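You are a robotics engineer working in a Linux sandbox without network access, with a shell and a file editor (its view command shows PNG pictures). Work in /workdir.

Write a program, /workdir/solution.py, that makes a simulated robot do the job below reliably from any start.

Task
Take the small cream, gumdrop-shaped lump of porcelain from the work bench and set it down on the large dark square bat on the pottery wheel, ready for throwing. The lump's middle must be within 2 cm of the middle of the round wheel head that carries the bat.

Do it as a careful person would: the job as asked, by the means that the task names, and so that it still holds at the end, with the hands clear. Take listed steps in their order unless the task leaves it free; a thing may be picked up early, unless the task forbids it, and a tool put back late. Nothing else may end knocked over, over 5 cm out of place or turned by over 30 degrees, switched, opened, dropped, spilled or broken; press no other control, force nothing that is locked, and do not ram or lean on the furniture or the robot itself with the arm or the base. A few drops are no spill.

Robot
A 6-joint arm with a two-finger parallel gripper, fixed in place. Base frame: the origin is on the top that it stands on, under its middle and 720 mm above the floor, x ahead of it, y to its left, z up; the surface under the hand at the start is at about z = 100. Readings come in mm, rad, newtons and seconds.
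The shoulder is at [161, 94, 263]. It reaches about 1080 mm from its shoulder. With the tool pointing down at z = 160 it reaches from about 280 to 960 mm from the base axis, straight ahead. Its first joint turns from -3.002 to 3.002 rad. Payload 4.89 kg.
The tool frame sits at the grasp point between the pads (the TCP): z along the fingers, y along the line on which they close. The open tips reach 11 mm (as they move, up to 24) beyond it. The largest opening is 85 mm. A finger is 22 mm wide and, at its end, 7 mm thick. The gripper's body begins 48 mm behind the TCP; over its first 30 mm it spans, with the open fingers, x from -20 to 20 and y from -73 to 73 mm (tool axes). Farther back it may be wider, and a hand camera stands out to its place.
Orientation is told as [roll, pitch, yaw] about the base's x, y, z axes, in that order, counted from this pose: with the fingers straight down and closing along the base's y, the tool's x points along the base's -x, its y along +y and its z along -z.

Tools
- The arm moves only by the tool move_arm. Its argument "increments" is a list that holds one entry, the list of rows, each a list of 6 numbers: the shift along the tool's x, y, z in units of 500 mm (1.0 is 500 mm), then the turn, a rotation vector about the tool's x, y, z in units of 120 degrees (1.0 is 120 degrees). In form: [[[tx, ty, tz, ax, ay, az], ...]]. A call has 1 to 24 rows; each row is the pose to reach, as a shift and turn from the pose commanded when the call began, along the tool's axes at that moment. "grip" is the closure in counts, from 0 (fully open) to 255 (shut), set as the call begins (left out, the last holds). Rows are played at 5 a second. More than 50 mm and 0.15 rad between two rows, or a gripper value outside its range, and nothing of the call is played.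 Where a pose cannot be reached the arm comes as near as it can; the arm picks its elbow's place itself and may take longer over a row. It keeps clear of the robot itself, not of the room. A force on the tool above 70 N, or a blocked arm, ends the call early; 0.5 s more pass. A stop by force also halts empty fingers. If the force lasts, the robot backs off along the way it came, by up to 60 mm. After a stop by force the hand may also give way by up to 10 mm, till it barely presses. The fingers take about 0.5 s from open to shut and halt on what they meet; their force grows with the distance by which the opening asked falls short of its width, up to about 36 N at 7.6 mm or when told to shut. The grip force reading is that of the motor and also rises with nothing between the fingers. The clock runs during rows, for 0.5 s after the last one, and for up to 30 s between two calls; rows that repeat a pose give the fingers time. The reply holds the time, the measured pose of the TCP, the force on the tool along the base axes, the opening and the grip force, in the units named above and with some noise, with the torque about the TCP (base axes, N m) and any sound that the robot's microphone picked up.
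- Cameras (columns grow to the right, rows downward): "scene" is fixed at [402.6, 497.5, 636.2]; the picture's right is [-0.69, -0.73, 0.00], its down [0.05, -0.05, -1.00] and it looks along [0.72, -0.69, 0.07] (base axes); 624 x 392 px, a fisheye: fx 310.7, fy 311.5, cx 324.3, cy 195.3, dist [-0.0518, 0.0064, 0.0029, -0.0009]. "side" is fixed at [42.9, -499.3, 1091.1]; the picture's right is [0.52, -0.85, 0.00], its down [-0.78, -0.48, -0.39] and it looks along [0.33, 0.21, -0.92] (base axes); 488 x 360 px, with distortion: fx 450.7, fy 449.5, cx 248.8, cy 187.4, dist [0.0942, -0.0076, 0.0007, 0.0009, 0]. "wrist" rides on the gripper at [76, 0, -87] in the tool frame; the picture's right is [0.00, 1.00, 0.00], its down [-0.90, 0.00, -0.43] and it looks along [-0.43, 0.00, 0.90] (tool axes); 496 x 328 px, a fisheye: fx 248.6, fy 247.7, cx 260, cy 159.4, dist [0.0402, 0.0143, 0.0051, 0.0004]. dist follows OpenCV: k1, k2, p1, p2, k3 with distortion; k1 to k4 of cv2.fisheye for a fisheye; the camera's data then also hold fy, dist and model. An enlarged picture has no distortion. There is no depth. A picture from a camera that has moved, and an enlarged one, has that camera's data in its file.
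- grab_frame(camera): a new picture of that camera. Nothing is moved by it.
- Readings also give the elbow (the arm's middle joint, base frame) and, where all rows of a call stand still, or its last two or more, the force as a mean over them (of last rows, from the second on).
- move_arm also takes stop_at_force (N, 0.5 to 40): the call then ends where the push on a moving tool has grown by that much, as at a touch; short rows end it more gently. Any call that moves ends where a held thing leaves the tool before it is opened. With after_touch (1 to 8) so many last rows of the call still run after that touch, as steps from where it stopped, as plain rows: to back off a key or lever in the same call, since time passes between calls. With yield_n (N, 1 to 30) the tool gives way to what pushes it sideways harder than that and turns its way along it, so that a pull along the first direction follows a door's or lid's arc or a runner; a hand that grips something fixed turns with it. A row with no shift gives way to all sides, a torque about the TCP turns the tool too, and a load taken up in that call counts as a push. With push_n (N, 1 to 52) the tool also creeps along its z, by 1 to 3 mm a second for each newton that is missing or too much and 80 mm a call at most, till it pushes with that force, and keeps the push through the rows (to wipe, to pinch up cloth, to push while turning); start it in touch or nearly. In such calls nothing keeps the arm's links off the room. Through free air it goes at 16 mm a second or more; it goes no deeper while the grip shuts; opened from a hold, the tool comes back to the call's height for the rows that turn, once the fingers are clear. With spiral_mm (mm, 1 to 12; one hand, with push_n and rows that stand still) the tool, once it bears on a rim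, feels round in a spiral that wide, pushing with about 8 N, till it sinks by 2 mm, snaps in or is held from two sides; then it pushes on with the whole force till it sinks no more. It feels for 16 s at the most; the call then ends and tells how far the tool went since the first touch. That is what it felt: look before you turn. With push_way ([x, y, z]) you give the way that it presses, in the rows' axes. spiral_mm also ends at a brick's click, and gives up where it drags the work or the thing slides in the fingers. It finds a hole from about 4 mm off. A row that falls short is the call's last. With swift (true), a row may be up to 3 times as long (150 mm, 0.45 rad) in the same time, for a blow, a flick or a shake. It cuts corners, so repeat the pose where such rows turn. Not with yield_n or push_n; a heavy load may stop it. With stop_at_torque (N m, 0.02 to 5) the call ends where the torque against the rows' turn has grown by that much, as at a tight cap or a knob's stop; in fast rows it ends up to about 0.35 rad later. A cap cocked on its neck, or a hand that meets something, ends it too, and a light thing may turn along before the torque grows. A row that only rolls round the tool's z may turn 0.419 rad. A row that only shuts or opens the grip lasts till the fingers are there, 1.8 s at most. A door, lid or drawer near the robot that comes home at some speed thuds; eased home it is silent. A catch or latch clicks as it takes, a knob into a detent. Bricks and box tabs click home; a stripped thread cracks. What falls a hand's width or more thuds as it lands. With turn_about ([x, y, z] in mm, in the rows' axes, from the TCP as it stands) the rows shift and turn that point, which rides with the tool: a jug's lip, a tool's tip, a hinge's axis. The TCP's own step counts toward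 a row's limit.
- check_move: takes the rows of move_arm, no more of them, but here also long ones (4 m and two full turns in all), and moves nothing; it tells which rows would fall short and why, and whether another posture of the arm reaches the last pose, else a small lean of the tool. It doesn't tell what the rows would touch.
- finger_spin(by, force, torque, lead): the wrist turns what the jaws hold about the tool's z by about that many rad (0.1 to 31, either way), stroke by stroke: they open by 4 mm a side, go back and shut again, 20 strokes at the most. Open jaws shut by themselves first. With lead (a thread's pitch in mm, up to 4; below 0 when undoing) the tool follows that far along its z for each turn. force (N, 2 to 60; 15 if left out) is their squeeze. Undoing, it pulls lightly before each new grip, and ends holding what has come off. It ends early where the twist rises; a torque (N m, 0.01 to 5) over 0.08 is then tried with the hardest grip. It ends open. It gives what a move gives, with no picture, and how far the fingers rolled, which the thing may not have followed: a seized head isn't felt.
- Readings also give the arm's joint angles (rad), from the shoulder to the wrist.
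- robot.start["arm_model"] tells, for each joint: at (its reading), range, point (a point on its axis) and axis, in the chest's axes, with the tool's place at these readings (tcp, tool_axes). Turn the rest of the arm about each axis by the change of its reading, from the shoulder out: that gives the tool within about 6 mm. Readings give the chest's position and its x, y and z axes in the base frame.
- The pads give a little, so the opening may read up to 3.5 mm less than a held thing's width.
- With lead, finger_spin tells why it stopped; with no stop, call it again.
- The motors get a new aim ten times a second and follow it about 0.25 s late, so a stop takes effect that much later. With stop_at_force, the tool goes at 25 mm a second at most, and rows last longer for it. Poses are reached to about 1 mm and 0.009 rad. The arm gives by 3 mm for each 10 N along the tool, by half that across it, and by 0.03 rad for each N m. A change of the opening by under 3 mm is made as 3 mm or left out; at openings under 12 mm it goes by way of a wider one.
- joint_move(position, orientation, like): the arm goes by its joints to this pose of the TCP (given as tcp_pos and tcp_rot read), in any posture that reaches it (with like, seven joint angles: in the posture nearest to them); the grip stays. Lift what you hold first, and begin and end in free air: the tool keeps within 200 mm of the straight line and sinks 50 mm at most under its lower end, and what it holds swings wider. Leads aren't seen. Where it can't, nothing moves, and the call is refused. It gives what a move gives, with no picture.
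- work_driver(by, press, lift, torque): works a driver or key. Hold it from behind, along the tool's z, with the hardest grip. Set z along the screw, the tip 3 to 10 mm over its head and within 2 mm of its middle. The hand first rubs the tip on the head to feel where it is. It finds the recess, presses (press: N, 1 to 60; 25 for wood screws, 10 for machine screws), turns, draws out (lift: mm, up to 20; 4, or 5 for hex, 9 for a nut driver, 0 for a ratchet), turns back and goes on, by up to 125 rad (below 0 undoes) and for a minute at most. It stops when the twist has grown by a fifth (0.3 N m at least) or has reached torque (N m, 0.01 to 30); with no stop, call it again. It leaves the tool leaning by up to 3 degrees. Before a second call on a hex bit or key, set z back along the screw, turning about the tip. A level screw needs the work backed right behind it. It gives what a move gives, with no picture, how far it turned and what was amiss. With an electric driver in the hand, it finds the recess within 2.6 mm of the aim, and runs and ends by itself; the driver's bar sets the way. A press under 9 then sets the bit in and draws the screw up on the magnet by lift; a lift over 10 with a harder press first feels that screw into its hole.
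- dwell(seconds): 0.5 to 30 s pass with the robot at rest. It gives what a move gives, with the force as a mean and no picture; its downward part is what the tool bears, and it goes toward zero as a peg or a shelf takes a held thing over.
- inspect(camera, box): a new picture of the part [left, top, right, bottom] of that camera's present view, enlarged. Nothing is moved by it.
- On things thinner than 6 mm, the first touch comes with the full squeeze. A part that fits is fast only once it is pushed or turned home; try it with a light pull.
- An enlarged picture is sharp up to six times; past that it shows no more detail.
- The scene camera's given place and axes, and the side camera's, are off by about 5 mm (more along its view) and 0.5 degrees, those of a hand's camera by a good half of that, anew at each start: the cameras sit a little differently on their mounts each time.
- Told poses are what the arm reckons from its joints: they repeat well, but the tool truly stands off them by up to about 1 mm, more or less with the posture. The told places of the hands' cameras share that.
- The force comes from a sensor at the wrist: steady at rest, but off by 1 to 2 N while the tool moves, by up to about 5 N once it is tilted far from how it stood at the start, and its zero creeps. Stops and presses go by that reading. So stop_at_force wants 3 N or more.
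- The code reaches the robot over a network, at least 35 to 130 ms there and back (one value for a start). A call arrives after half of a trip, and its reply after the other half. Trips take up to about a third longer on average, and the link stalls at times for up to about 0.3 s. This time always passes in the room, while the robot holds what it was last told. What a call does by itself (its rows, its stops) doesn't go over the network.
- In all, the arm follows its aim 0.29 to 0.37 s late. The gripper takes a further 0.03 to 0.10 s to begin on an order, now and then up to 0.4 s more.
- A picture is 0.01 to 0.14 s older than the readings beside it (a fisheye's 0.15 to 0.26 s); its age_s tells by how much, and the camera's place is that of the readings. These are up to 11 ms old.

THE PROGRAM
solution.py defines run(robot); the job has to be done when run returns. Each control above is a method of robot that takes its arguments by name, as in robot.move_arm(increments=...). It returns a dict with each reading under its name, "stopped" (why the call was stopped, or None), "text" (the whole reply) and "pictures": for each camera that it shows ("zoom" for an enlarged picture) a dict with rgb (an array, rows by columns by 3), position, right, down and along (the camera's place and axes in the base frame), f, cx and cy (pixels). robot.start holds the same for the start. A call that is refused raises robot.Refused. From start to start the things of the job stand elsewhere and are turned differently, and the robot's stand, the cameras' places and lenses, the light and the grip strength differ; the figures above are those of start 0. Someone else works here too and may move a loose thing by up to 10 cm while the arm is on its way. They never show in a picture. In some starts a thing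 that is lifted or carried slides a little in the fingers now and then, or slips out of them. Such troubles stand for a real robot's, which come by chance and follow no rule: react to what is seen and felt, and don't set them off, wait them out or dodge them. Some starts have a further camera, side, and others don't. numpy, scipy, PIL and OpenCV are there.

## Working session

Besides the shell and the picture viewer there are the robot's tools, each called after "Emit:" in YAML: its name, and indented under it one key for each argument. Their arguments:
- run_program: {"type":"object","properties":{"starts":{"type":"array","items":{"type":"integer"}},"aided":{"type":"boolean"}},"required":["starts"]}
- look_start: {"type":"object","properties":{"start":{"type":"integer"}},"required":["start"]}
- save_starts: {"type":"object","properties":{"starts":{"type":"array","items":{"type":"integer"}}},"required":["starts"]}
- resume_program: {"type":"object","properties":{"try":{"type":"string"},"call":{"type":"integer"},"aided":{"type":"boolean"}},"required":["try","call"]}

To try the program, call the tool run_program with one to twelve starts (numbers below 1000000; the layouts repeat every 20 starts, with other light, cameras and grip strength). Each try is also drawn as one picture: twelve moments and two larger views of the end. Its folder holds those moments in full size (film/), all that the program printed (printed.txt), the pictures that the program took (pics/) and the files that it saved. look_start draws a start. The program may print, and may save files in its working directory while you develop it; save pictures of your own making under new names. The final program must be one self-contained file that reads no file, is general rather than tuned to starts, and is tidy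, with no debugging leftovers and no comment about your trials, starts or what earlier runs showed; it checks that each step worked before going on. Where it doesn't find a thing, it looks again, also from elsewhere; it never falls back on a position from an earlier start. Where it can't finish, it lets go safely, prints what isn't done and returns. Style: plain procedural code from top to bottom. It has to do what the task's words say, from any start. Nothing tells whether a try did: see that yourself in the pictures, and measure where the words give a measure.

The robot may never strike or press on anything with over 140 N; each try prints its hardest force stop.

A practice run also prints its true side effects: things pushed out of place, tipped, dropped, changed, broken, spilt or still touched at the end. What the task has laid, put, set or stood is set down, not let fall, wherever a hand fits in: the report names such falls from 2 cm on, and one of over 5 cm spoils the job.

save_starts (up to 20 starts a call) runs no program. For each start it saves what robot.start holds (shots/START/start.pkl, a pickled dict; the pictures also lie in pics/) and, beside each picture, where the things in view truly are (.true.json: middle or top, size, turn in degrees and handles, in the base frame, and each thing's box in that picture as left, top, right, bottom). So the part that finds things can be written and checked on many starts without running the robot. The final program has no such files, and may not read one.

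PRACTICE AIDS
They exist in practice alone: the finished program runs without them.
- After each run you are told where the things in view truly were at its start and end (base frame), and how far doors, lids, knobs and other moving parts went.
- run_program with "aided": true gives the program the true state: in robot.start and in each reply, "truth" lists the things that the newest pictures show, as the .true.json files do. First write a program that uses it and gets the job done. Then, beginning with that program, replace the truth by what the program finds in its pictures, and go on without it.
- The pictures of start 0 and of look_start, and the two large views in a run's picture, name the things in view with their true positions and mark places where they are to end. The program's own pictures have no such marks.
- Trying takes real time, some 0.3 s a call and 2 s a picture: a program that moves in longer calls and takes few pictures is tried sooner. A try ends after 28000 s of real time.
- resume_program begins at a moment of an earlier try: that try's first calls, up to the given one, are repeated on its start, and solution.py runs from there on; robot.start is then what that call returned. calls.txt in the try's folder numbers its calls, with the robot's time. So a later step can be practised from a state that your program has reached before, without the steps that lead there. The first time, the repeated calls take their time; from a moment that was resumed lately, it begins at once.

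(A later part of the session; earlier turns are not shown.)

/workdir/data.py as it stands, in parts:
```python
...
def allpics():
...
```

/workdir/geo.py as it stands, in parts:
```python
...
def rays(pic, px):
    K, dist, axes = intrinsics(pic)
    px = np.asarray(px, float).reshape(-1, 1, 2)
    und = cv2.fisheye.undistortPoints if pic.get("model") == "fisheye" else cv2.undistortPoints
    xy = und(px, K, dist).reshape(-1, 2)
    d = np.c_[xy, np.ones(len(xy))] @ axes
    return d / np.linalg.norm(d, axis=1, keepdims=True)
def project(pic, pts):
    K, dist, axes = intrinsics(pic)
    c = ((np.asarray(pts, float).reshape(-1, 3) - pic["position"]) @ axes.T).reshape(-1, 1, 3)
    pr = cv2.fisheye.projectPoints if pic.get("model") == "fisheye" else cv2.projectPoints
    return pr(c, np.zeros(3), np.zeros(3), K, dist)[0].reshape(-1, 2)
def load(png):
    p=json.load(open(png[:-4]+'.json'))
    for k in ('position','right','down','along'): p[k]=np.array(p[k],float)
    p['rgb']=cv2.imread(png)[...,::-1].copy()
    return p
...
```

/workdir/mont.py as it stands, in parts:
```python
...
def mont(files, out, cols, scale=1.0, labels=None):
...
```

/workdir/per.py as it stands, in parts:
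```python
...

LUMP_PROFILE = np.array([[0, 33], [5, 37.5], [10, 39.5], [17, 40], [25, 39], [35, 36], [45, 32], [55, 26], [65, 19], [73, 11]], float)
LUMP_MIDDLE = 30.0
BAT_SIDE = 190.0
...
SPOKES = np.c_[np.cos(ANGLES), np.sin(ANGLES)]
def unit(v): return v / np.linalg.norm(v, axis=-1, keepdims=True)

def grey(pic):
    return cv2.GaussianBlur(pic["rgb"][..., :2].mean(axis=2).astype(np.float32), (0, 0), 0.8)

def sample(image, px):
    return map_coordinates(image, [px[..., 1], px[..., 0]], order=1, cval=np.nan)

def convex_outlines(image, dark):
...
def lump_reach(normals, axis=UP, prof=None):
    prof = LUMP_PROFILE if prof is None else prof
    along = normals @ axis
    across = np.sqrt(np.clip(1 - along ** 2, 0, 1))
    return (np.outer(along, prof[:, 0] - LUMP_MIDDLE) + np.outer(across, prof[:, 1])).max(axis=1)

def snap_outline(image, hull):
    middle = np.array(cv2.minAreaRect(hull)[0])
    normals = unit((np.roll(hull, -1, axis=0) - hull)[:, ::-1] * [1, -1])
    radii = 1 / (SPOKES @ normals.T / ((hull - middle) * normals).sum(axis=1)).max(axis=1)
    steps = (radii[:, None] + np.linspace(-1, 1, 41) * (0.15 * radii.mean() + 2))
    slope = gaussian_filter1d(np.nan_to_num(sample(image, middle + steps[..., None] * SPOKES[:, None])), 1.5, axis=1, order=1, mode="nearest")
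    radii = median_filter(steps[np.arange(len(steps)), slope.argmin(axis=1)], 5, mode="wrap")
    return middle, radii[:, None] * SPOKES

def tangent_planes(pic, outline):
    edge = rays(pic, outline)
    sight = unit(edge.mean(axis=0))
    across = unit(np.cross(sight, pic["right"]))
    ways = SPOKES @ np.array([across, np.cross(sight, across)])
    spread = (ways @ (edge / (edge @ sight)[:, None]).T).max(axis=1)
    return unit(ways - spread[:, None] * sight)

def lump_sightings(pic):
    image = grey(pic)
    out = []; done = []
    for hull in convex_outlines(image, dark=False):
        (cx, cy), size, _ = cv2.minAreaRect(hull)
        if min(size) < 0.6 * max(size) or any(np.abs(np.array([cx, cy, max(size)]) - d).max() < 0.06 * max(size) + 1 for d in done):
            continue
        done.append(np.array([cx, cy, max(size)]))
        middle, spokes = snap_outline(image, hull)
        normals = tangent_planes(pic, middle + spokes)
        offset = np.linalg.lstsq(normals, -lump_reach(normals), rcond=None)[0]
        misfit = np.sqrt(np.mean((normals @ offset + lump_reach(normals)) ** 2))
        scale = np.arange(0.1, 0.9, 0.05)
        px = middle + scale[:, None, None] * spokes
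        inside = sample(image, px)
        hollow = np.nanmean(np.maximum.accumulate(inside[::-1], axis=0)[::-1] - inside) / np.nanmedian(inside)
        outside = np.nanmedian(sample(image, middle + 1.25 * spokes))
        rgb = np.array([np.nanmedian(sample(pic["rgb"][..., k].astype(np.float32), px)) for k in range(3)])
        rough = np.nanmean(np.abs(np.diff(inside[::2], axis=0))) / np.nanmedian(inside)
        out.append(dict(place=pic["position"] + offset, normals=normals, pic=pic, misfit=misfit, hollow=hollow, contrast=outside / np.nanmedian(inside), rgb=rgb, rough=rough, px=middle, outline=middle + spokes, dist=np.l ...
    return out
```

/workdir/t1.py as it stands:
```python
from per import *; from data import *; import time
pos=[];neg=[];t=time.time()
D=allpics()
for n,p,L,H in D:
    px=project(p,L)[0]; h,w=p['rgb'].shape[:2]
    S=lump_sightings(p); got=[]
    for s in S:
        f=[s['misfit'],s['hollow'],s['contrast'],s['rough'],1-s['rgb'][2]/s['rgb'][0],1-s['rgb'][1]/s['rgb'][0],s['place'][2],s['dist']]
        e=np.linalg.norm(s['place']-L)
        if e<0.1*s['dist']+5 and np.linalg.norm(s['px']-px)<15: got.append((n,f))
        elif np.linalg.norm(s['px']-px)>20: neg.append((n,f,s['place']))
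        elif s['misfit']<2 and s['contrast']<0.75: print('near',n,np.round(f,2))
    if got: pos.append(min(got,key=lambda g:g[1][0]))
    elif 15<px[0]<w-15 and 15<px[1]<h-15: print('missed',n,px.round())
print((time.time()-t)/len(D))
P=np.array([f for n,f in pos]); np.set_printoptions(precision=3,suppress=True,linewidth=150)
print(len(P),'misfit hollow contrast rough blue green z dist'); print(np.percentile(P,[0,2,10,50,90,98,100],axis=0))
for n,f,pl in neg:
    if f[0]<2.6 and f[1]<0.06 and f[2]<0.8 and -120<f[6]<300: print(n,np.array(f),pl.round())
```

```bash
cd /workdir; cat >> t1.py <<'E'
print('--- weak positives')
for n,f in pos:
    if f[0]>1.1 or f[1]>0.025: print(n,np.array(f))
print('--- beaker-like')
best={}
for n,f,pl in neg:
    if -260<pl[0]<0 and -600<pl[1]<-250 and -60<pl[2]<150 and f[0]<4:
        if n not in best or f[0]+40*f[1]<best[n][0][0]+40*best[n][0][1]: best[n]=(f,pl)
for n,(f,pl) in best.items(): print(n,np.array(f),pl.round())
E
python3 t1.py | sed -n '/--- weak/,$p'
cat > t2.py <<'E'
from per import *; from data import *
np.set_printoptions(precision=2,suppress=True,linewidth=150)
sets=[]
for d in sorted(glob.glob('runs/005_start*')):
    L,H,S=pickle.load(open(d+'/shots.pkl','rb'))
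    V={}
    for k,p in S.items():
        if k[0] in 'lt':
            c=[s for s in lump_sightings(p) if np.linalg.norm(s['place']-L)<40]
            V[k]=min(c,key=lambda s:s['misfit'])
    sets.append((L,V))
    print(d,{k:(v['place']-L).round(1).tolist() for k,v in V.items()})
from scipy.spatial.transform import Rotation as Rot
Z=np.array([0,4,10,17,25,35,45,55,65,73.])
def res(x):
    prof=np.c_[Z,x[:10]]; out=[]
    for i,(L,V) in enumerate(sets):
        c=x[10+6*i:16+6*i]
        for k,v in V.items():
            A=np.array([v['pic'][a] for a in ('right','down','along')]).T
            n=v['normals']@(A@Rot.from_rotvec(c[3:]/100).as_matrix()@A.T).T
            out.append(n@(L-v['pic']['position']-A@c[:3])+lump_reach(n,prof=prof))
        out.append(c/np.array([3,3,3,.5,.5,.5])*0.7)
    out.append(np.diff(np.diff(x[:10])/np.diff(Z))*5)
    return np.concatenate(out)
r=least_squares(res,np.r_[LUMP_PROFILE[:,1],np.zeros(6*len(sets))])
print(np.c_[Z,r.x[:10]].T, np.sqrt(np.mean(r.fun**2))); print(r.x[10:].reshape(-1,6))
E
python3 t2.py
```

```text
--- weak positives
6scene [   1.196    0.005    0.363    0.017    0.204    0.054   11.936 1359.192]
6wrist [  1.772   0.002   0.384   0.015   0.211   0.047  44.993 479.78 ]
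21scene [   1.39     0.007    0.377    0.018    0.291    0.111   16.467 1449.598]
1000side [   1.358    0.006    0.336    0.026    0.219    0.043   14.624 1563.574]
50006scene [  5.751   0.003   0.407   0.019   0.275   0.095 -40.283 875.612]
777707wrist [  2.148   0.      0.394   0.013   0.163   0.029  12.309 488.33 ]
15_l150_0 [  2.174   0.015   0.372   0.031   0.399   0.203  35.799 213.95 ]
15_l105_-180 [  0.687   0.028   0.421   0.024   0.39    0.199  29.711 178.562]
15_tilt [  0.57    0.042   0.425   0.036   0.404   0.206  26.565 207.666]
18_l150_0 [  2.035   0.009   0.382   0.028   0.308   0.109  36.054 213.113]
18_l105_-180 [  0.691   0.03    0.393   0.024   0.3     0.108  31.171 177.411]
18_tilt [  0.581   0.026   0.434   0.032   0.311   0.112  26.878 207.466]
2_l150_0 [  2.243   0.016   0.373   0.033   0.28    0.111  44.642 204.076]
2_tilt [  2.408   0.044   0.433   0.033   0.289   0.114  29.761 204.142]
5_l150_0 [  2.104   0.015   0.376   0.031   0.238   0.076  33.787 217.461]
5_tilt [  0.651   0.046   0.408   0.036   0.242   0.081  27.479 210.389]
8_tilt [  2.445   0.035   0.434   0.029   0.292   0.1    26.6   211.998]
--- beaker-like
16side [   1.621    0.408    0.587    0.078    0.253    0.079  149.566 1376.717] [ -59. -476.  150.]
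777707scene [  3.647   0.369   0.604   0.071   0.265   0.103 109.489 626.206] [-254. -489.  109.]
777709scene [  2.731   0.352   0.625   0.072   0.279   0.105 148.566 697.423] [-218. -488.  149.]
15_b250 [  3.804   0.263   0.52    0.097   0.36    0.187 112.223 358.96 ] [-162. -351.  112.]
15_b170 [  3.831   0.303   0.528   0.099   0.369   0.192 112.61  358.758] [-162. -350.  113.]
18_b400 [  1.515   0.414   0.591   0.074   0.325   0.121 101.852 411.24 ] [ -53. -476.  102.]
18_b250 [  0.973   0.535   0.676   0.099   0.336   0.128  93.315 317.726] [ -55. -481.   93.]
18_b170 [  0.921   0.553   0.664   0.103   0.336   0.127  93.517 316.629] [ -56. -482.   94.]
2_b400 [  2.264   0.36    0.577   0.082   0.285   0.11  116.66  418.309] [-117. -469.  117.]
2_b250 [  2.64    0.43    0.633   0.096   0.296   0.115 111.327 322.043] [-113. -474.  111.]
2_b170 [  2.585   0.442   0.64    0.1     0.294   0.117 110.672 322.84 ] [-113. -474.  111.]
5_b250 [  3.865   0.272   0.502   0.108   0.192   0.053 111.538 363.32 ] [-168. -344.  112.]
5_b170 [  3.809   0.282   0.507   0.109   0.191   0.054 111.77  362.841] [-167. -344.  112.]
8_b400 [  2.038   0.335   0.584   0.073   0.291   0.105 112.097 409.118] [ -80. -471.  112.]
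8_b250 [  1.692   0.471   0.666   0.094   0.312   0.116 101.129 319.536] [ -83. -477.  101.]
8_b170 [  1.735   0.531   0.683   0.105   0.321   0.123 101.025 319.661] [ -82. -477.  101.]
runs/005_start15 {'l450': [-4.4, 2.6, 8.9], 'l250': [-2.3, 1.8, -1.5], 'l150_0': [-4.5, 5.0, 5.8], 'l150_-90': [3.9, 1.5, -1.7], 'l150_-180': [2.7, -5.5, 0.5], 'l105_-180': [3.0, -5.1, -0.3], 'l105_-90': [3.9, 1.3, -1.0], 'l105_0': [-1.7, 3.1, -2.3], 'tilt': [0.7, 3.4, -3.4]}
runs/005_start18 {'l450': [-2.4, 1.4, 2.4], 'l250': [-2.8, 1.3, -0.2], 'l150_0': [-5.0, 4.1, 6.1], 'l150_-90': [2.1, 1.3, -0.7], 'l150_-180': [2.4, -4.5, 1.3], 'l105_-180': [2.2, -5.1, 1.2], 'l105_-90': [2.3, 1.2, 0.1], 'l105_0': [-2.8, 2.2, -1.4], 'tilt': [-1.0, 2.1, -3.1]}
runs/005_start2 {'l450': [-7.6, -1.2, 12.0], 'l250': [-5.5, -1.6, 6.9], 'l150_0': [-7.9, 1.6, 14.6], 'l150_-90': [-0.4, 5.3, 7.8], 'l150_-180': [6.7, -0.9, 9.1], 'l105_-180': [6.4, -1.0, 8.2], 'l105_-90': [-0.9, 5.1, 8.0], 'l105_0': [-5.2, -0.7, 6.6], 'tilt': [-1.5, 1.4, -0.2]}
runs/005_start5 {'l450': [-1.6, 2.9, 1.9], 'l250': [0.2, 1.2, -3.6], 'l150_0': [-1.8, 3.9, 3.8], 'l150_-90': [-0.9, -1.4, -2.7], 'l150_-180': [-2.4, -0.8, -0.5], 'l105_-180': [-2.8, -0.7, -1.4], 'l105_-90': [-0.9, -1.4, -1.9], 'l105_0': [0.8, 0.9, -3.4], 'tilt': [2.8, 1.2, -2.5]}
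runs/005_start8 {'l450': [-4.4, -1.4, 7.8], 'l250': [-2.0, -1.1, 3.1], 'l150_0': [-1.0, -1.0, -0.8], 'l150_-90': [-1.3, 0.7, 2.0], 'l150_-180': [0.1, -0.6, 3.9], 'l105_-180': [-0.0, -0.6, 3.3], 'l105_-90': [-1.3, 0.7, 2.5], 'l105_0': [-0.9, -0.1, 1.0], 'tilt': [5.4, 2.4, -3.4]}
[[ 0.    4.   10.   17.   25.   35.   45.   55.   65.   73.  ]
 [32.3  35.31 37.5  39.94 39.13 36.18 31.5  26.53 19.34  8.4 ]] 1.400758514955764
[[-4.84  2.19  1.43 -0.11  0.34  0.55]
 [-3.62  2.65  2.49  0.2   0.18  1.  ]
 [-1.83  1.23  9.91 -0.3   0.84 -0.58]
 [ 0.68 -1.25 -1.04 -0.58 -0.68 -0.14]
 [-1.11 -1.79  1.89 -0.86  0.6  -0.2 ]]
```

```bash
cd /workdir; cat > t3.py <<'E'
from per import *; from data import *; from mont import *
import sys
D={n:(p,L,H) for n,p,L,H in allpics()}
ims=[]
for n in sys.argv[1:]:
    p,L,H=D[n]; px=project(p,L)[0]
    S=[s for s in lump_sightings(p) if np.linalg.norm(s['px']-px)<20]
    r=np.linalg.norm(S[0]['outline']-S[0]['px'],axis=1).max()*1.5; k=150/r
    M=np.array([[k,0,150-k*px[0]],[0,k,150-k*px[1]]])
    im=cv2.warpAffine(p['rgb'][...,::-1],M,(300,300),flags=cv2.INTER_CUBIC)
    for s,c in zip(S,[(0,0,255),(255,0,0),(0,255,0),(0,255,255)]):
        for q in s['outline']: cv2.circle(im,tuple(((q-px)*k+150).round().astype(int)),1,c,-1)
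    ims.append(im); print(n,[round(s['misfit'],2) for s in S])
mont(ims,'v/a.png',4,1,sys.argv[1:])
E
python3 t3.py 15_l150_0 2_tilt 6wrist 50006scene 777707wrist 1000side 2_l105_-180 8_tilt
```

```text
15_l150_0 [np.float64(2.17), np.float64(2.73), np.float64(5.78)]
2_tilt [np.float64(4.1), np.float64(2.41)]
6wrist [np.float64(1.86), np.float64(1.77), np.float64(2.8), np.float64(2.31)]
50006scene [np.float64(5.75), np.float64(6.55), np.float64(5.72), np.float64(5.71)]
777707wrist [np.float64(2.15), np.float64(3.12), np.float64(4.33), np.float64(4.54)]
1000side [np.float64(1.36), np.float64(3.23), np.float64(5.69), np.float64(4.01), np.float64(3.54)]
2_l105_-180 [np.float64(0.72), np.float64(3.43)]
8_tilt [np.float64(4.19), np.float64(2.44)]
```

View /workdir/v/a.png

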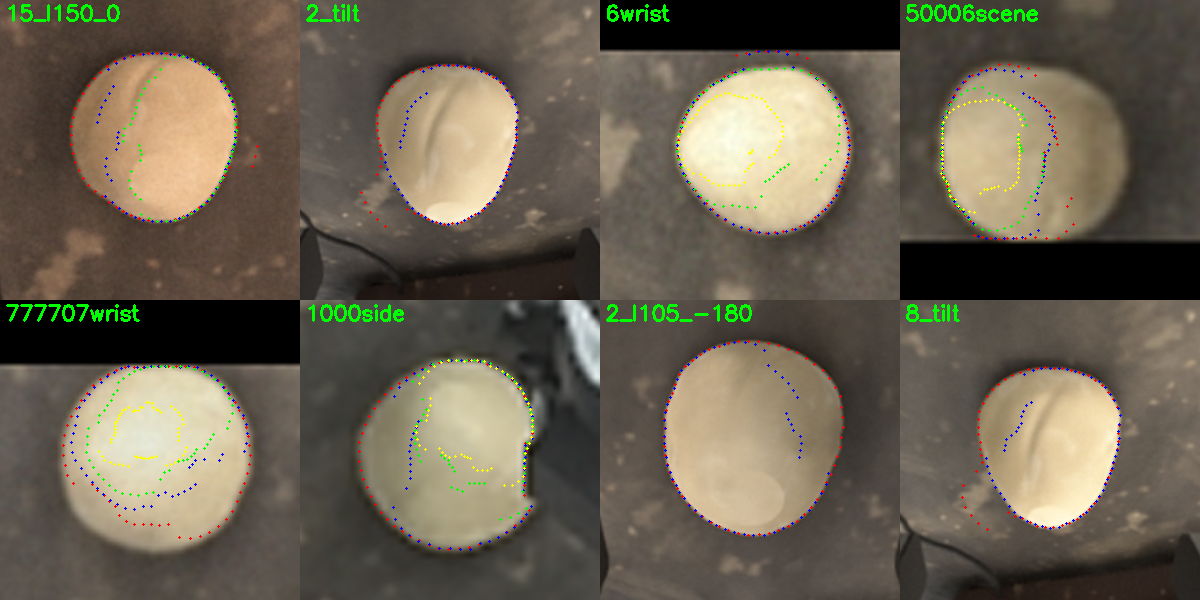

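```bash
cd /workdir; python3 - <<'E'
s=open('per.py').read()
a=s.index('def snap_outline'); b=s.index('def tangent_planes')
s=s[:a]+'''def steepest_fall(profiles, steps):
    slope = gaussian_filter1d(profiles, 1.5, axis=1, order=1, mode="nearest")
    return steps[np.arange(len(steps)), slope.argmin(axis=1)]

def snap_outline(image, hull):
    middle = np.array(cv2.minAreaRect(hull)[0])
    normals = unit((np.roll(hull, -1, axis=0) - hull)[:, ::-1] * [1, -1])
    radii = 1 / (SPOKES @ normals.T / ((hull - middle) * normals).sum(axis=1)).max(axis=1)
    for band, smoothing in ((0.15, 11), (0.04, 3)):
        steps = radii[:, None] + np.linspace(-1, 1, 41) * (band * radii.mean() + 1.5)
        profiles = sample(image, middle + steps[..., None] * SPOKES[:, None])
        radii = median_filter(steepest_fall(profiles, steps), smoothing, mode="wrap")
    return middle, radii[:, None] * SPOKES

'''+s[b:]
s=s.replace("order=1, cval=np.nan)","order=1, mode='nearest')")
s=s.replace(" or any(np.abs(np.array([cx, cy, max(size)]) - d).max() < 0.06 * max(size) + 1 for d in done)","")
s=s.replace("[[0, 33], [5, 37.5], [10, 39.5], [17, 40], [25, 39], [35, 36], [45, 32], [55, 26], [65, 19], [73, 11]]","[[0, 33], [8, 37.5], [17, 40], [25, 39], [35, 36], [45, 31.5], [55, 26.5], [65, 19], [73, 9]]")
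s+='''
def on_plane(pic, directions, z):
    return pic["position"] + directions * ((z - pic["position"][2]) / directions[:, 2:])

def bat_sightings(pic):
    image = grey(pic); out = []
    for hull in convex_outlines(image, dark=True):
        edge = rays(pic, hull)
        if edge[:, 2].max() > -0.3:
            continue
        flat = (edge[:, :2] / -edge[:, 2:] * 1000).astype(np.float32)
        middle, size, _ = cv2.minAreaRect(flat)
        squareness = cv2.contourArea(flat) / max(size) ** 2
        place = pic["position"] + np.append(middle, -1000) * BAT_SIDE / np.mean(size)
        ring = lambda f: sample(image, project(pic, place + f * BAT_SIDE * np.c_[SPOKES, np.zeros(len(SPOKES))]))
        out.append(dict(place=place, squareness=squareness, contrast=np.median(ring(0.42)) / np.percentile(ring(0.8), 25), px=hull.mean(0)))
    return out

def head_rim(pic, bat):
    image = grey(pic)
    flat = np.c_[SPOKES, np.zeros(len(SPOKES))]
    steps = np.tile(np.linspace(0.72, 1.15, 60) * BAT_SIDE, (len(flat), 1))
    px = project(pic, bat + steps[..., None] * flat[:, None]).reshape(*steps.shape, 2)
    radii = steepest_fall(sample(image, px), steps)
    points = radii[:, None] * SPOKES
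    best = None
    third = len(points) // 4
    for i in range(len(points)):
        pick = points[[i, i - third, i - 2 * third]]
        a, b, c = np.linalg.solve(np.c_[2 * pick, np.ones(3)], (pick ** 2).sum(axis=1))
        on = np.abs(np.linalg.norm(points - [a, b], axis=1) - np.sqrt(c + a * a + b * b)) < 3
        if best is None or on.sum() > best.sum():
            best = on
    return unit(bat + radii[best, None] * flat[best] - pic["position"])

def fit_head(views, guess):
    def gaps(x):
        return np.concatenate([np.linalg.norm(on_plane(pic, rim, x[2])[:, :2] - x[:2], axis=1) - x[3] for pic, rim in views])
    fit = least_squares(gaps, np.append(guess, BAT_SIDE), loss="soft_l1")
    return fit.x, np.sqrt(np.mean(fit.fun ** 2))
'''
open('per.py','w').write(s)
E
python3 t1.py | grep -v near | head -60 | cut -c1-120 | awk '!seen[$1]++ || /^ \[/'
cat > t4.py <<'E'
from per import *; from data import *
np.set_printoptions(precision=2,suppress=True,linewidth=150)
pos=[];W={}
for n,p,L,H in allpics():
    px=project(p,H)[0]; h,w=p['rgb'].shape[:2]
    S=bat_sightings(p)
    g=[s for s in S if np.linalg.norm(s['place']-H)<80]
    if g:
        b=max(g,key=lambda s:s['squareness']); pos.append([b['squareness'],b['contrast'],*(b['place']-H)])
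        if '_w' in n: W.setdefault(n.split('_')[0],[H]).append((p,head_rim(p,b['place']),b['place']))
    elif 'side' in n or '_w' in n: print('missed',n,px.round())
    bad=[s for s in S if np.linalg.norm(s['place']-H)>=80 and s['squareness']>0.8 and s['contrast']<0.8 and -100<s['place'][2]<400]
    if bad: b=max(bad,key=lambda s:s['squareness']); print('false',n,b['place'].round(),round(b['squareness'],2),round(b['contrast'],2))
print(len(pos)); print(np.percentile(pos,[0,2,10,50,90,98,100],axis=0))
for k,(H,a,b) in W.items():
    x,e=fit_head([a[:2],b[:2]],a[2]); print(k,len(a[1]),len(b[1]),x[:3]-H,x[3],e,a[2]-H)
E
python3 t4.py
```

```text
  1.00000e-01 -1.39770e+02  1.29953e+03]
  6.00000e-02 -2.93790e+02  1.42072e+03]
missed 23wrist [42. 16.]
0.057667304340161776
132 misfit hollow contrast rough blue green z dist
[[   0.349    0.       0.333    0.004    0.093   -0.003    0.629  168.384]
 [   0.397    0.       0.337    0.008    0.15     0.002   18.617  173.507]
 [   0.499    0.       0.35     0.018    0.216    0.055   28.51   181.121]
 [   0.626    0.003    0.369    0.026    0.278    0.101   37.216  630.211]
 [   0.782    0.017    0.413    0.035    0.329    0.135   51.038 1280.253]
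 [   1.266    0.038    0.428    0.038    0.396    0.201   60.239 1482.192]
 [   2.415    0.05     0.441    0.04     0.407    0.207   63.517 1544.425]]
2scene [  2.571   0.039   0.694   0.023   0.217   0.133 209.501 779.536] [1037. -494.  210.]
3scene [   1.824    0.       0.536    0.015    0.106    0.036   52.006 1475.786] [-468. -439.   52.]
13scene [   2.156    0.006    0.748    0.02     0.364    0.176  297.748 1137.821] [  163. -1498.   298.]
14scene [  2.445   0.049   0.703   0.028   0.198   0.116 274.092 808.972] [1005. -507.  274.]
17scene [   2.456    0.       0.517    0.013    0.121    0.031   47.187 1509.686] [-501. -457.   47.]
29scene [   1.481    0.       0.397    0.015    0.096    0.022   71.879 1369.46 ] [-474. -436.   72.]
50005scene [   2.065    0.       0.514    0.012    0.033   -0.038   12.766 1725.826] [-559. -556.   13.]
2_l450 [   1.861    0.       0.72     0.01     0.161    0.063  -47.067 1210.419] [  903. -1281.   -47.]
5_b170 [  2.489   0.005   0.501   0.008   0.048   0.001 -99.409 912.899] [-728. -395.  -99.]
8_b250 [  1.925   0.001   0.478   0.009   0.094   0.021 -20.731 780.469] [-620. -400.  -21.]
8_b170 [  1.958   0.004   0.481   0.01    0.097   0.027 -18.786 778.679] [-619. -400.  -19.]
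--- weak positives
6scene [   1.129    0.003    0.361    0.017    0.201    0.053    6.465 1372.857]
21scene [   1.489    0.003    0.371    0.018    0.284    0.105    0.629 1481.546]
1000side [   1.506    0.006    0.335    0.026    0.222    0.045   32.332 1544.425]
777707wrist [  2.415   0.      0.399   0.013   0.163   0.029  16.042 484.187]
15_l105_-180 [  0.688   0.028   0.428   0.024   0.391   0.2    30.09  178.012]
15_tilt [  0.551   0.038   0.413   0.035   0.407   0.207  28.499 204.325]
18_l105_-180 [  0.688   0.03    0.393   0.024   0.3     0.108  31.551 176.83 ]
18_tilt [  0.556   0.026   0.431   0.031   0.313   0.114  28.689 204.316]
2_tilt [  0.526   0.05    0.42    0.037   0.286   0.117  34.96  194.297]
5_tilt [  0.58    0.046   0.411   0.035   0.243   0.081  29.636 206.928]
false 0scene [ 632. -436.  199.] 0.9 0.47
false 0side [ 614. -506.  246.] 0.94 0.52
false 1scene [ -30. -568.  109.] 0.83 0.68
false 1side [ 643. -515.  251.] 0.95 0.53
false 2side [ 654. -506.  263.] 0.95 0.49
false 3scene [ 693. -438.  219.] 0.9 0.44
false 3side [ 651. -510.  300.] 0.96 0.5
false 4scene [ 641. -520.  237.] 0.9 0.58
false 4side [ 706. -500.  269.] 0.95 0.48
false 5scene [ 710. -441.  219.] 0.9 0.45
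false 5side [ 686. -504.  254.] 0.96 0.51
false 6scene [ 688. -419.  212.] 0.87 0.5
false 6side [ 673. -500.  263.] 0.97 0.48
false 7side [ 669. -500.  247.] 0.93 0.51
false 8scene [ 646. -511.  223.] 0.89 0.63
false 8side [ 667. -494.  291.] 0.95 0.48
false 9scene [ 633. -523.  239.] 0.9 0.63
false 9side [ 712. -513.  280.] 0.93 0.58
false 10scene [ 687. -415.  214.] 0.88 0.49
missed 10side [224. 310.]
false 11side [ 639. -493.  250.] 0.96 0.47
false 12side [ 702. -505.  269.] 0.94 0.51
missed 13side [293. 316.]
false 14scene [ 667. -534.  246.] 0.94 0.7
false 14side [ 675. -511.  251.] 0.96 0.5
false 15scene [ 685. -427.  218.] 0.88 0.49
false 15side [ 651. -507.  275.] 0.95 0.51
false 16side [ 687. -515.  259.] 0.96 0.52
false 17scene [ 682. -446.  216.] 0.91 0.46
false 17side [ 694. -521.  262.] 0.95 0.56
false 18scene [ 670. -514.  250.] 0.94 0.62
false 18side [ 698. -509.  265.] 0.94 0.5
false 19scene [ 691. -425.  225.] 0.89 0.48
false 19side [ 667. -497.  249.] 0.93 0.54
false 20side [ 632. -530.  258.] 0.96 0.51
false 21scene [ 645. -435.  226.] 0.9 0.45
false 21side [ 616. -514.  271.] 0.95 0.5
false 22side [ 667. -517.  257.] 0.95 0.48
false 23scene [ 639. -521.  242.] 0.84 0.62
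false 23side [ 710. -478.  280.] 0.95 0.51
false 24scene [ 672. -450.  224.] 0.91 0.46
false 24side [ 681. -497.  265.] 0.95 0.51
false 25scene [ 648. -531.  243.] 0.89 0.73
false 25side [ 693. -473.  263.] 0.96 0.44
false 26scene [ 637. -515.  243.] 0.88 0.6
false 26side [ 687. -499.  259.] 0.96 0.48
false 27scene [ 648. -509.  247.] 0.92 0.59
false 27side [ 686. -491.  249.] 0.96 0.46
false 28side [ 673. -483.  281.] 0.91 0.57
false 29scene [ 391. -631.  162.] 0.82 0.52
false 29side [ 655. -507.  284.] 0.95 0.63
false 1000side [ 653. -488.  253.] 0.95 0.47
false 1001wrist [1064. -103.  -10.] 0.86 0.52
false 1001side [ 579. -501.  308.] 0.94 0.55
false 1002scene [ 643. -509.  225.] 0.93 0.61
false 1002side [ 688. -510.  257.] 0.96 0.5
false 1003scene [ 689. -391.  227.] 0.87 0.51
false 1003side [ 645. -515.  288.] 0.94 0.61
false 50004scene [ 650. -525.  232.] 0.89 0.57
false 50004side [ 690. -476.  251.] 0.97 0.46
false 50005scene [ 687. -435.  231.] 0.89 0.46
false 50005side [ 680. -511.  254.] 0.96 0.5
false 50006scene [ 653. -512.  238.] 0.89 0.57
missed 50006side [352. 108.]
false 777707side [ 671. -514.  254.] 0.96 0.5
false 777708scene [ 638. -517.  238.] 0.88 0.54
false 777708side [ 709. -480.  263.] 0.95 0.47
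missed 777709side [285. 314.]
false 15_b400 [ -26. -485.   89.] 0.81 0.72
false 2_l450 [ 639. -512.  224.] 0.89 0.73
false 5_b400 [ -32. -488.   65.] 0.8 0.71
74
[[  0.88   0.45 -40.81  -7.85   4.09]
 [  0.91   0.45 -35.85  -7.42   7.47]
 [  0.93   0.47 -27.54  -3.44  10.94]
 [  0.97   0.54  -9.74   2.08  24.05]
 [  0.98   0.61  -1.68  38.82  35.26]
 [  0.99   0.68   1.88  53.29  45.55]
 [  0.99   1.45   8.1   55.6   48.18]]
15 57 58 [ 3.28  2.52 -5.89] 178.83826532986419 0.6755414870707259 [1.25 5.02 9.12]
18 57 58 [ 0.66  0.77 -4.8 ] 178.89356872038223 0.7145730534860852 [-1.21  3.18  7.09]
2 58 59 [-4.02  1.16  3.68] 178.5245654143885 0.7856269584804867 [-5.08  2.23 14.55]
5 58 58 [  4.57  -2.24 -11.94] 180.7324093912076 0.8456071025824884 [2.42 0.18 4.09]
8 59 58 [-1.41 -0.28 -1.26] 177.9519484234228 0.6668592978281247 [-3.57  1.94 11.09]
```

```bash
cd /workdir; cat > solution.py <<'E'
"""Take the porcelain lump from the bench and set it on the middle of the pottery wheel.

Lengths are in mm and angles in rad, in the base frame. The tool always points straight down.
"""
import cv2
import numpy as np
from scipy.ndimage import gaussian_filter1d, map_coordinates, median_filter
from scipy.optimize import least_squares
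from scipy.spatial.transform import Rotation

# The lump as a solid of revolution: (height over its foot, radius).
LUMP_PROFILE = np.array([[0, 33], [8, 37.5], [17, 40], [25, 39], [35, 36],
                         [45, 31.5], [55, 26.5], [65, 19], [73, 9]])
LUMP_MIDDLE = 30.0
BAT_SIDE = 190.0
BAT_THICKNESS = 9.0
HEAD_RADIUS = 178.0

TRAVEL_Z = 460.0
SQUEEZE = 16.0
CENTRED = 12.0
ATTEMPTS = 8

UP = np.array([0.0, 0.0, 1.0])
ANGLES = np.linspace(0, 2 * np.pi, 60, endpoint=False)
SPOKES = np.c_[np.cos(ANGLES), np.sin(ANGLES)]
LEVEL_SPOKES = np.c_[SPOKES, np.zeros(len(SPOKES))]


# ---------------------------------------------------------------- geometry

def unit(vectors):
    return vectors / np.linalg.norm(vectors, axis=-1, keepdims=True)


def wrap(angle):
    return (angle + np.pi) % (2 * np.pi) - np.pi


def bearing(vector):
    return np.arctan2(vector[1], vector[0])


def heading(yaw):
    return np.array([np.cos(yaw), np.sin(yaw), 0.0])


def level_distance(a, b):
    return np.hypot(a[0] - b[0], a[1] - b[1])


def within_reach(place):
    return 250 < np.hypot(place[0], place[1]) < 1000 and -100 < place[2] < 350


def camera_model(pic):
    matrix = np.array([[pic["f"], 0, pic["cx"]], [0, pic.get("fy", pic["f"]), pic["cy"]], [0, 0, 1]], float)
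    lens = cv2.fisheye if pic.get("model") == "fisheye" else cv2
    axes = np.array([pic["right"], pic["down"], pic["along"]], float)
    return lens, matrix, np.array(pic.get("dist", np.zeros(5)), float), axes


def rays(pic, pixels):
    """Directions in which the given pixels look."""
    lens, matrix, dist, axes = camera_model(pic)
    flat = lens.undistortPoints(np.asarray(pixels, float).reshape(-1, 1, 2), matrix, dist)[:, 0]
    return unit(np.c_[flat, np.ones(len(flat))] @ axes)


def project(pic, points):
    """Pixels at which the given points appear."""
    lens, matrix, dist, axes = camera_model(pic)
    local = ((points - pic["position"]) @ axes.T).reshape(-1, 1, 3)
    pixels = lens.projectPoints(local, np.zeros(3), np.zeros(3), matrix, dist)[0]
    return pixels.reshape(*points.shape[:-1], 2)


# ---------------------------------------------------------------- outlines

def brightness(pic):
    return cv2.GaussianBlur(pic["rgb"][..., :2].mean(axis=2).astype(np.float32), (0, 0), 0.8)


def sample(image, pixels):
    return map_coordinates(image, [pixels[..., 1], pixels[..., 0]], order=1, mode="nearest")


def convex_patches(image, dark):
    """Hulls of the convex bright (or dark) patches wholly in the image, over many thresholds."""
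    hulls = []
    for level in range(50, 250, 8):
        mask = ((image > level) != dark).astype(np.uint8)
        mask = cv2.morphologyEx(mask, cv2.MORPH_OPEN, np.ones((3, 3), np.uint8))
        for contour in cv2.findContours(mask, cv2.RETR_LIST, cv2.CHAIN_APPROX_SIMPLE)[0]:
            area = -cv2.contourArea(contour, oriented=True)  # negative for a hole
            if area < 100:
                continue
            x, y, width, height = cv2.boundingRect(contour)
            margin = min(x, y, image.shape[1] - x - width, image.shape[0] - y - height)
            hull = cv2.convexHull(contour)
            if margin > 0 and area > 0.9 * cv2.contourArea(hull):
                hulls.append(hull[:, 0].astype(np.float32))
    return hulls


def steepest_fall(profiles, steps):
    """For each brightness profile, the step at which it darkens fastest."""
    slope = gaussian_filter1d(profiles, 1.5, axis=1, order=1, mode="nearest")
    return steps[np.arange(len(steps)), slope.argmin(axis=1)]


def snap_outline(image, hull):
    """The edge of a bright patch, as its middle pixel and spokes from there."""
    middle = np.array(cv2.minAreaRect(hull)[0])
    normals = (np.roll(hull, -1, axis=0) - hull)[:, ::-1] * [1, -1]
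    radii = 1 / (SPOKES @ normals.T / ((hull - middle) * normals).sum(axis=1)).max(axis=1)
    for band, smoothing in ((0.15, 11), (0.04, 3)):
        steps = radii[:, None] + np.linspace(-1, 1, 41) * (band * radii.mean() + 1.5)
        profiles = sample(image, middle + steps[..., None] * SPOKES[:, None])
        radii = median_filter(steepest_fall(profiles, steps), smoothing, mode="wrap")
    return middle, radii[:, None] * SPOKES


# ---------------------------------------------------------------- seeing the wheel

def head_rim(pic, image, bat):
    """The bright disc round a supposed bat: its middle, radius and the rays to its rim."""
    steps = np.tile(np.linspace(0.72, 1.15, 60) * BAT_SIDE, (len(SPOKES), 1))
    profiles = sample(image, project(pic, bat + steps[..., None] * LEVEL_SPOKES[:, None]))
    edge = steepest_fall(profiles, steps)[:, None] * LEVEL_SPOKES
    quarter = len(edge) // 4
    circles = []
    for i in range(len(edge)):
        three = edge[[i, i - quarter, i - 2 * quarter], :2]
        x, y, rest = np.linalg.solve(np.c_[2 * three, np.ones(3)], (three ** 2).sum(axis=1))
        middle, radius = np.array([x, y, 0]), np.sqrt(rest + x * x + y * y)
        on_rim = np.abs(np.linalg.norm(edge - middle, axis=1) - radius) < 3
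        circles.append((bat + middle, radius, unit(bat + edge[on_rim] - pic["position"])))
    return max(circles, key=lambda circle: len(circle[2]))


def see_wheel(pic):
    """The best sighting of a dark level square on a bright disc, or None."""
    image = brightness(pic)
    sightings = []
    for hull in convex_patches(image, dark=True):
        edge = rays(pic, hull)
        if edge[:, 2].max() > -0.3:
            continue
        level = (1000 * edge[:, :2] / -edge[:, 2:]).astype(np.float32)
        middle, size, _ = cv2.minAreaRect(level)
        if cv2.contourArea(level) < 0.85 * max(size) ** 2:
            continue
        bat = pic["position"] + np.append(middle, -1000) * BAT_SIDE / np.mean(size)
        on_bat = np.median(sample(image, project(pic, bat + 0.42 * BAT_SIDE * LEVEL_SPOKES)))
        on_head = np.percentile(sample(image, project(pic, bat + 0.8 * BAT_SIDE * LEVEL_SPOKES)), 25)
        if on_bat > 0.8 * on_head:
            continue
        middle, radius, rim = head_rim(pic, image, bat)
        place = pic["position"] + (middle - pic["position"]) * HEAD_RADIUS / radius
        if len(rim) >= len(SPOKES) / 2 and within_reach(place):
            sightings.append({"place": place, "rim": rim, "eye": pic["position"]})
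    return max(sightings, key=lambda sighting: len(sighting["rim"]), default=None)


# ---------------------------------------------------------------- seeing the lump

def lump_extent(normals, axis=UP):
    """How far the lump reaches from its middle along each of the given directions."""
    along = normals @ axis
    across = np.sqrt(np.clip(1 - along ** 2, 0, 1))
    return (np.outer(along, LUMP_PROFILE[:, 0] - LUMP_MIDDLE) + np.outer(across, LUMP_PROFILE[:, 1])).max(axis=1)


def tangent_planes(pic, outline):
    """Outward normals of the planes through the camera that touch an outline."""
    edge = rays(pic, outline)
    sight = unit(edge.mean(axis=0))
    across = unit(np.cross(sight, pic["right"]))
    ways = SPOKES @ np.array([across, np.cross(sight, across)])
    spread = (ways @ (edge / (edge @ sight)[:, None]).T).max(axis=1)
    return unit(ways - spread[:, None] * sight)


def see_lumps(pic):
    """Sightings of solid cream things with the lump's outline, the best fitting first."""
    image = brightness(pic)
    sightings = []
    for hull in convex_patches(image, dark=False):
        size = cv2.minAreaRect(hull)[1]
        if min(size) < 0.6 * max(size):
            continue
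        middle, spokes = snap_outline(image, hull)
        inner = middle + np.linspace(0.85, 0.1, 16)[:, None, None] * spokes
        shades = sample(image, inner)
        hollowness = np.mean(np.maximum.accumulate(shades) - shades) / np.median(shades)
        surround = np.median(sample(image, middle + 1.25 * spokes)) / np.median(shades)
        red, blue = (np.mean(sample(pic["rgb"][..., k].astype(float), inner)) for k in (0, 2))
        if hollowness > 0.12 or surround > 0.75 or not 0.45 < blue / red < 0.97:
            continue
        normals = tangent_planes(pic, middle + spokes)
        offset = np.linalg.lstsq(normals, -lump_extent(normals), rcond=None)[0]
        misfit = np.std(normals @ offset + lump_extent(normals))
        if misfit < 3.0 and within_reach(pic["position"] + offset):
            sightings.append({"place": pic["position"] + offset, "misfit": misfit, "surround": surround})
    distinct = []
    for sighting in sorted(sightings, key=lambda sighting: sighting["misfit"]):
        if all(level_distance(sighting["place"], other["place"]) > 50 for other in distinct):
            distinct.append(sighting)
    return distinct


# ---------------------------------------------------------------- moving

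def tool_axes(roll_pitch_yaw):
    return Rotation.from_euler("xyz", roll_pitch_yaw).as_matrix() @ np.diag([-1.0, 1.0, -1.0])


def polar(place, yaw):
    """A pose as bearing, distance and height from the base, and the hand's twist from that bearing."""
    return np.array([bearing(place), np.hypot(place[0], place[1]), place[2], wrap(yaw - bearing(place))])


def read(robot):
    return robot.dwell(seconds=0.5)


def move(robot, place, yaw, step=30.0, **options):
    """Go to a pose, on an arc round the base and with a soft start and stop."""
    state = read(robot)
    start = polar(state["tcp_pos"], state["tcp_rot"][2])
    change = polar(place, yaw) - start
    length = np.linalg.norm([change[0] * max(start[1], start[1] + change[1]), change[1], change[2]])
    count = int(max(length / step, abs(change[0] + change[3]) / 0.09)) + 1
    shares = 0.5 - 0.5 * np.cos(np.linspace(0, np.pi, count + 1)[1:])
    for first in range(0, count, 24):
        here, axes = np.array(state["tcp_pos"]), tool_axes(state["tcp_rot"])
        rows = []
        for share in shares[first:first + 24]:
            angle, distance, height, twist = start + share * change
            shift = axes.T @ (distance * heading(angle) + height * UP - here)
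            turn = Rotation.from_matrix(axes.T @ tool_axes([0, 0, angle + twist])).as_rotvec()
            rows.append([*(shift / 500).tolist(), *(turn / np.radians(120)).tolist()])
        state = robot.move_arm(increments=[rows], **options)
        if state["stopped"]:
            print("STOP", state["t"], state["stopped"], state["tcp_pos"], state["ft_force"], state["grip_width"], [l for l in state["text"].split("\n") if "sound" in l or "heard" in l])
            break
    return state


def move_to_height(robot, z, **options):
    state = read(robot)
    return move(robot, [*state["tcp_pos"][:2], z], state["tcp_rot"][2], **options)


def travel(robot, place, yaw):
    """Take the empty hand to a pose, crossing high above the things on the bench."""
    state = read(robot)
    if level_distance(state["tcp_pos"], place) > 40:
        move_to_height(robot, max(state["tcp_pos"][2], TRAVEL_Z - 80))
        move(robot, [place[0], place[1], max(place[2], TRAVEL_Z - 80)], yaw)
    return move(robot, place, yaw)


def set_grip(robot, closure):
    return robot.move_arm(increments=[[[0.0] * 6] * 2], grip=closure)


def picture(robot, camera="wrist"):
    read(robot)
    return robot.grab_frame(camera=camera)["pictures"][camera]


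def search_pictures(robot):
    """Pictures from every camera, then from the hand at one lookout after another."""
    for camera in sorted(robot.start["pictures"], reverse=True):
        yield picture(robot, camera)
    first = bearing(robot.start["tcp_pos"])
    for turn in (0.0, -0.5, -1.0, 0.5, 1.0, 1.5, 2.0):
        angle = np.clip(first + turn, -np.pi / 2, np.pi / 2)
        travel(robot, 500 * heading(angle) + TRAVEL_Z * UP, angle)
        yield picture(robot)


# ---------------------------------------------------------------- the steps

def look_down_on_wheel(robot, wheel, sideways=0.0):
    yaw = bearing(wheel)
    travel(robot, wheel - 70 * heading(yaw) + sideways * heading(yaw + np.pi / 2) + 280 * UP, yaw)
    return picture(robot)


def find_wheel(robot):
    """The middle of the wheel head at the height of the bat's top, or None."""
    for pic in search_pictures(robot):
        sighting = see_wheel(pic)
        for sideways in (50, -50, 0, 80):
            if sighting is None:
                break
            earlier = sighting
            sighting = see_wheel(look_down_on_wheel(robot, earlier["place"], sideways))
            print("wheel", earlier["place"].round(1), sighting and (sighting["place"].round(1), len(sighting["rim"])))
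            if sighting and sideways != 50 and np.linalg.norm(sighting["place"] - earlier["place"]) < 10:
                return (sighting["place"] + earlier["place"]) / 2 + BAT_THICKNESS * UP
    return None


def lump_near(pic, expected, radius):
    near = [s for s in see_lumps(pic) if level_distance(s["place"], expected) < radius]
    print("  lump", [(s["place"].round(1).tolist(), round(s["misfit"], 2), round(s["surround"], 2)) for s in near])
    return near[0]["place"] if near else None


def measure_lump(robot, guess, yaw):
    """The lump's middle, seen with the hand turned both ways so that the camera's mounting error cancels."""
    opposite = yaw + np.pi
    travel(robot, guess + 280 * UP, opposite)
    place = lump_near(picture(robot), guess, 200)
    for _ in range(3):
        if place is None:
            return None
        hover = place + 120 * UP
        travel(robot, hover, opposite)
        behind = lump_near(picture(robot), place, 150)
        move(robot, hover, yaw)
        ahead = lump_near(picture(robot), place, 150)
        if behind is not None and ahead is not None and np.linalg.norm(ahead - behind) < 22:
            middle = (ahead + behind) / 2
            if np.linalg.norm(middle - place) < 20:
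                return middle, ahead - middle
        place = ahead
    return None


def grasp_yaw(lump, wheel):
    """A yaw that keeps the hand's camera on the side away from the wheel."""
    twist = wrap(bearing(wheel - lump) - bearing(lump)) if level_distance(lump, wheel) > 100 else 1.0
    return bearing(lump) + np.copysign(np.clip(abs(twist), 0.7, np.pi - 0.7), twist)


def find_lump(robot, wheel):
    for pic in search_pictures(robot):
        for sighting in see_lumps(pic):
            print("hint", sighting)
            yaw = grasp_yaw(sighting["place"], wheel)
            measured = measure_lump(robot, sighting["place"], yaw)
            if measured is not None:
                return measured[0], measured[1], yaw
    return None


def holding(robot, empty):
    state = robot.dwell(seconds=1.0)
    weight = empty - state["mean force"][2]
    print("  holding", state["t"], round(weight, 2), state["grip_width"], state["grip_force"])
    return weight > 2.0


def pick_up(robot, lump, bias, yaw):
    if abs(lump[2] - LUMP_MIDDLE) < 15:
        bias = bias + (lump[2] - LUMP_MIDDLE) * UP
        lump = np.array([lump[0], lump[1], LUMP_MIDDLE])
    empty = robot.dwell(seconds=1.0)["mean force"][2]
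    move(robot, lump + 60 * UP, yaw)
    state = move(robot, lump + 35 * UP, yaw, stop_at_force=5)
    seen = lump_near(picture(robot), lump, 150)
    print("pick", lump.round(1), bias.round(1), None if seen is None else (seen - bias - lump).round(1))
    if state["stopped"] or seen is None or level_distance(seen - bias, lump) > 5:
        move_to_height(robot, lump[2] + 120)
        return None
    move(robot, lump + 35 * UP, yaw)
    state = move(robot, lump, yaw, stop_at_force=5)
    print("down", state["tcp_pos"], state["ft_force"])
    if state["tcp_pos"][2] > lump[2] + 10:
        move_to_height(robot, lump[2] + 120)
        return None
    for closure in range(30, 130, 10):
        state = set_grip(robot, closure)
        print("  grip", closure, state["grip_width"], state["grip_force"], state["ft_force"])
        if state["grip_force"] >= SQUEEZE:
            break
    move_to_height(robot, lump[2] + 25, step=10)
    if holding(robot, empty):
        return empty
    set_grip(robot, 0)
    move_to_height(robot, lump[2] + 120)
    return None


def carry_and_set_down(robot, wheel, yaw, empty):
    rest = wheel + LUMP_MIDDLE * UP
    above = rest + 100 * UP
    state = move_to_height(robot, above[2], step=20)
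    if not state["stopped"] and holding(robot, empty):
        state = move(robot, above, yaw, step=20)
    if not state["stopped"] and holding(robot, empty):
        picture(robot)
        state = move(robot, rest + 45 * UP, yaw, step=20)
    if not state["stopped"] and holding(robot, empty):
        state = move(robot, rest - 20 * UP, yaw, step=3, stop_at_force=4)
        holding(robot, empty)
    state = set_grip(robot, 0)
    move_to_height(robot, max(state["tcp_pos"][2], above[2]))


def run(robot):
    set_grip(robot, 0)
    wheel = find_wheel(robot)
    if wheel is None:
        print("Not done: the wheel was not found.")
        return
    for _ in range(ATTEMPTS):
        found = find_lump(robot, wheel)
        if found is None:
            print("Not done: the lump was not found.")
            return
        lump, bias, yaw = found
        empty = pick_up(robot, lump, bias, yaw)
        if empty is None:
            continue
        carry_and_set_down(robot, wheel, yaw, empty)
        pic = look_down_on_wheel(robot, wheel)
        head, lump = see_wheel(pic), lump_near(pic, wheel, 150)
        if head is not None and lump is not None:
            print("final", head["place"].round(1), lump.round(1))
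            if level_distance(head["place"], lump) < CENTRED:
                print("Done")
                return
    print("Not done")
E
```

```text
(no output)
```

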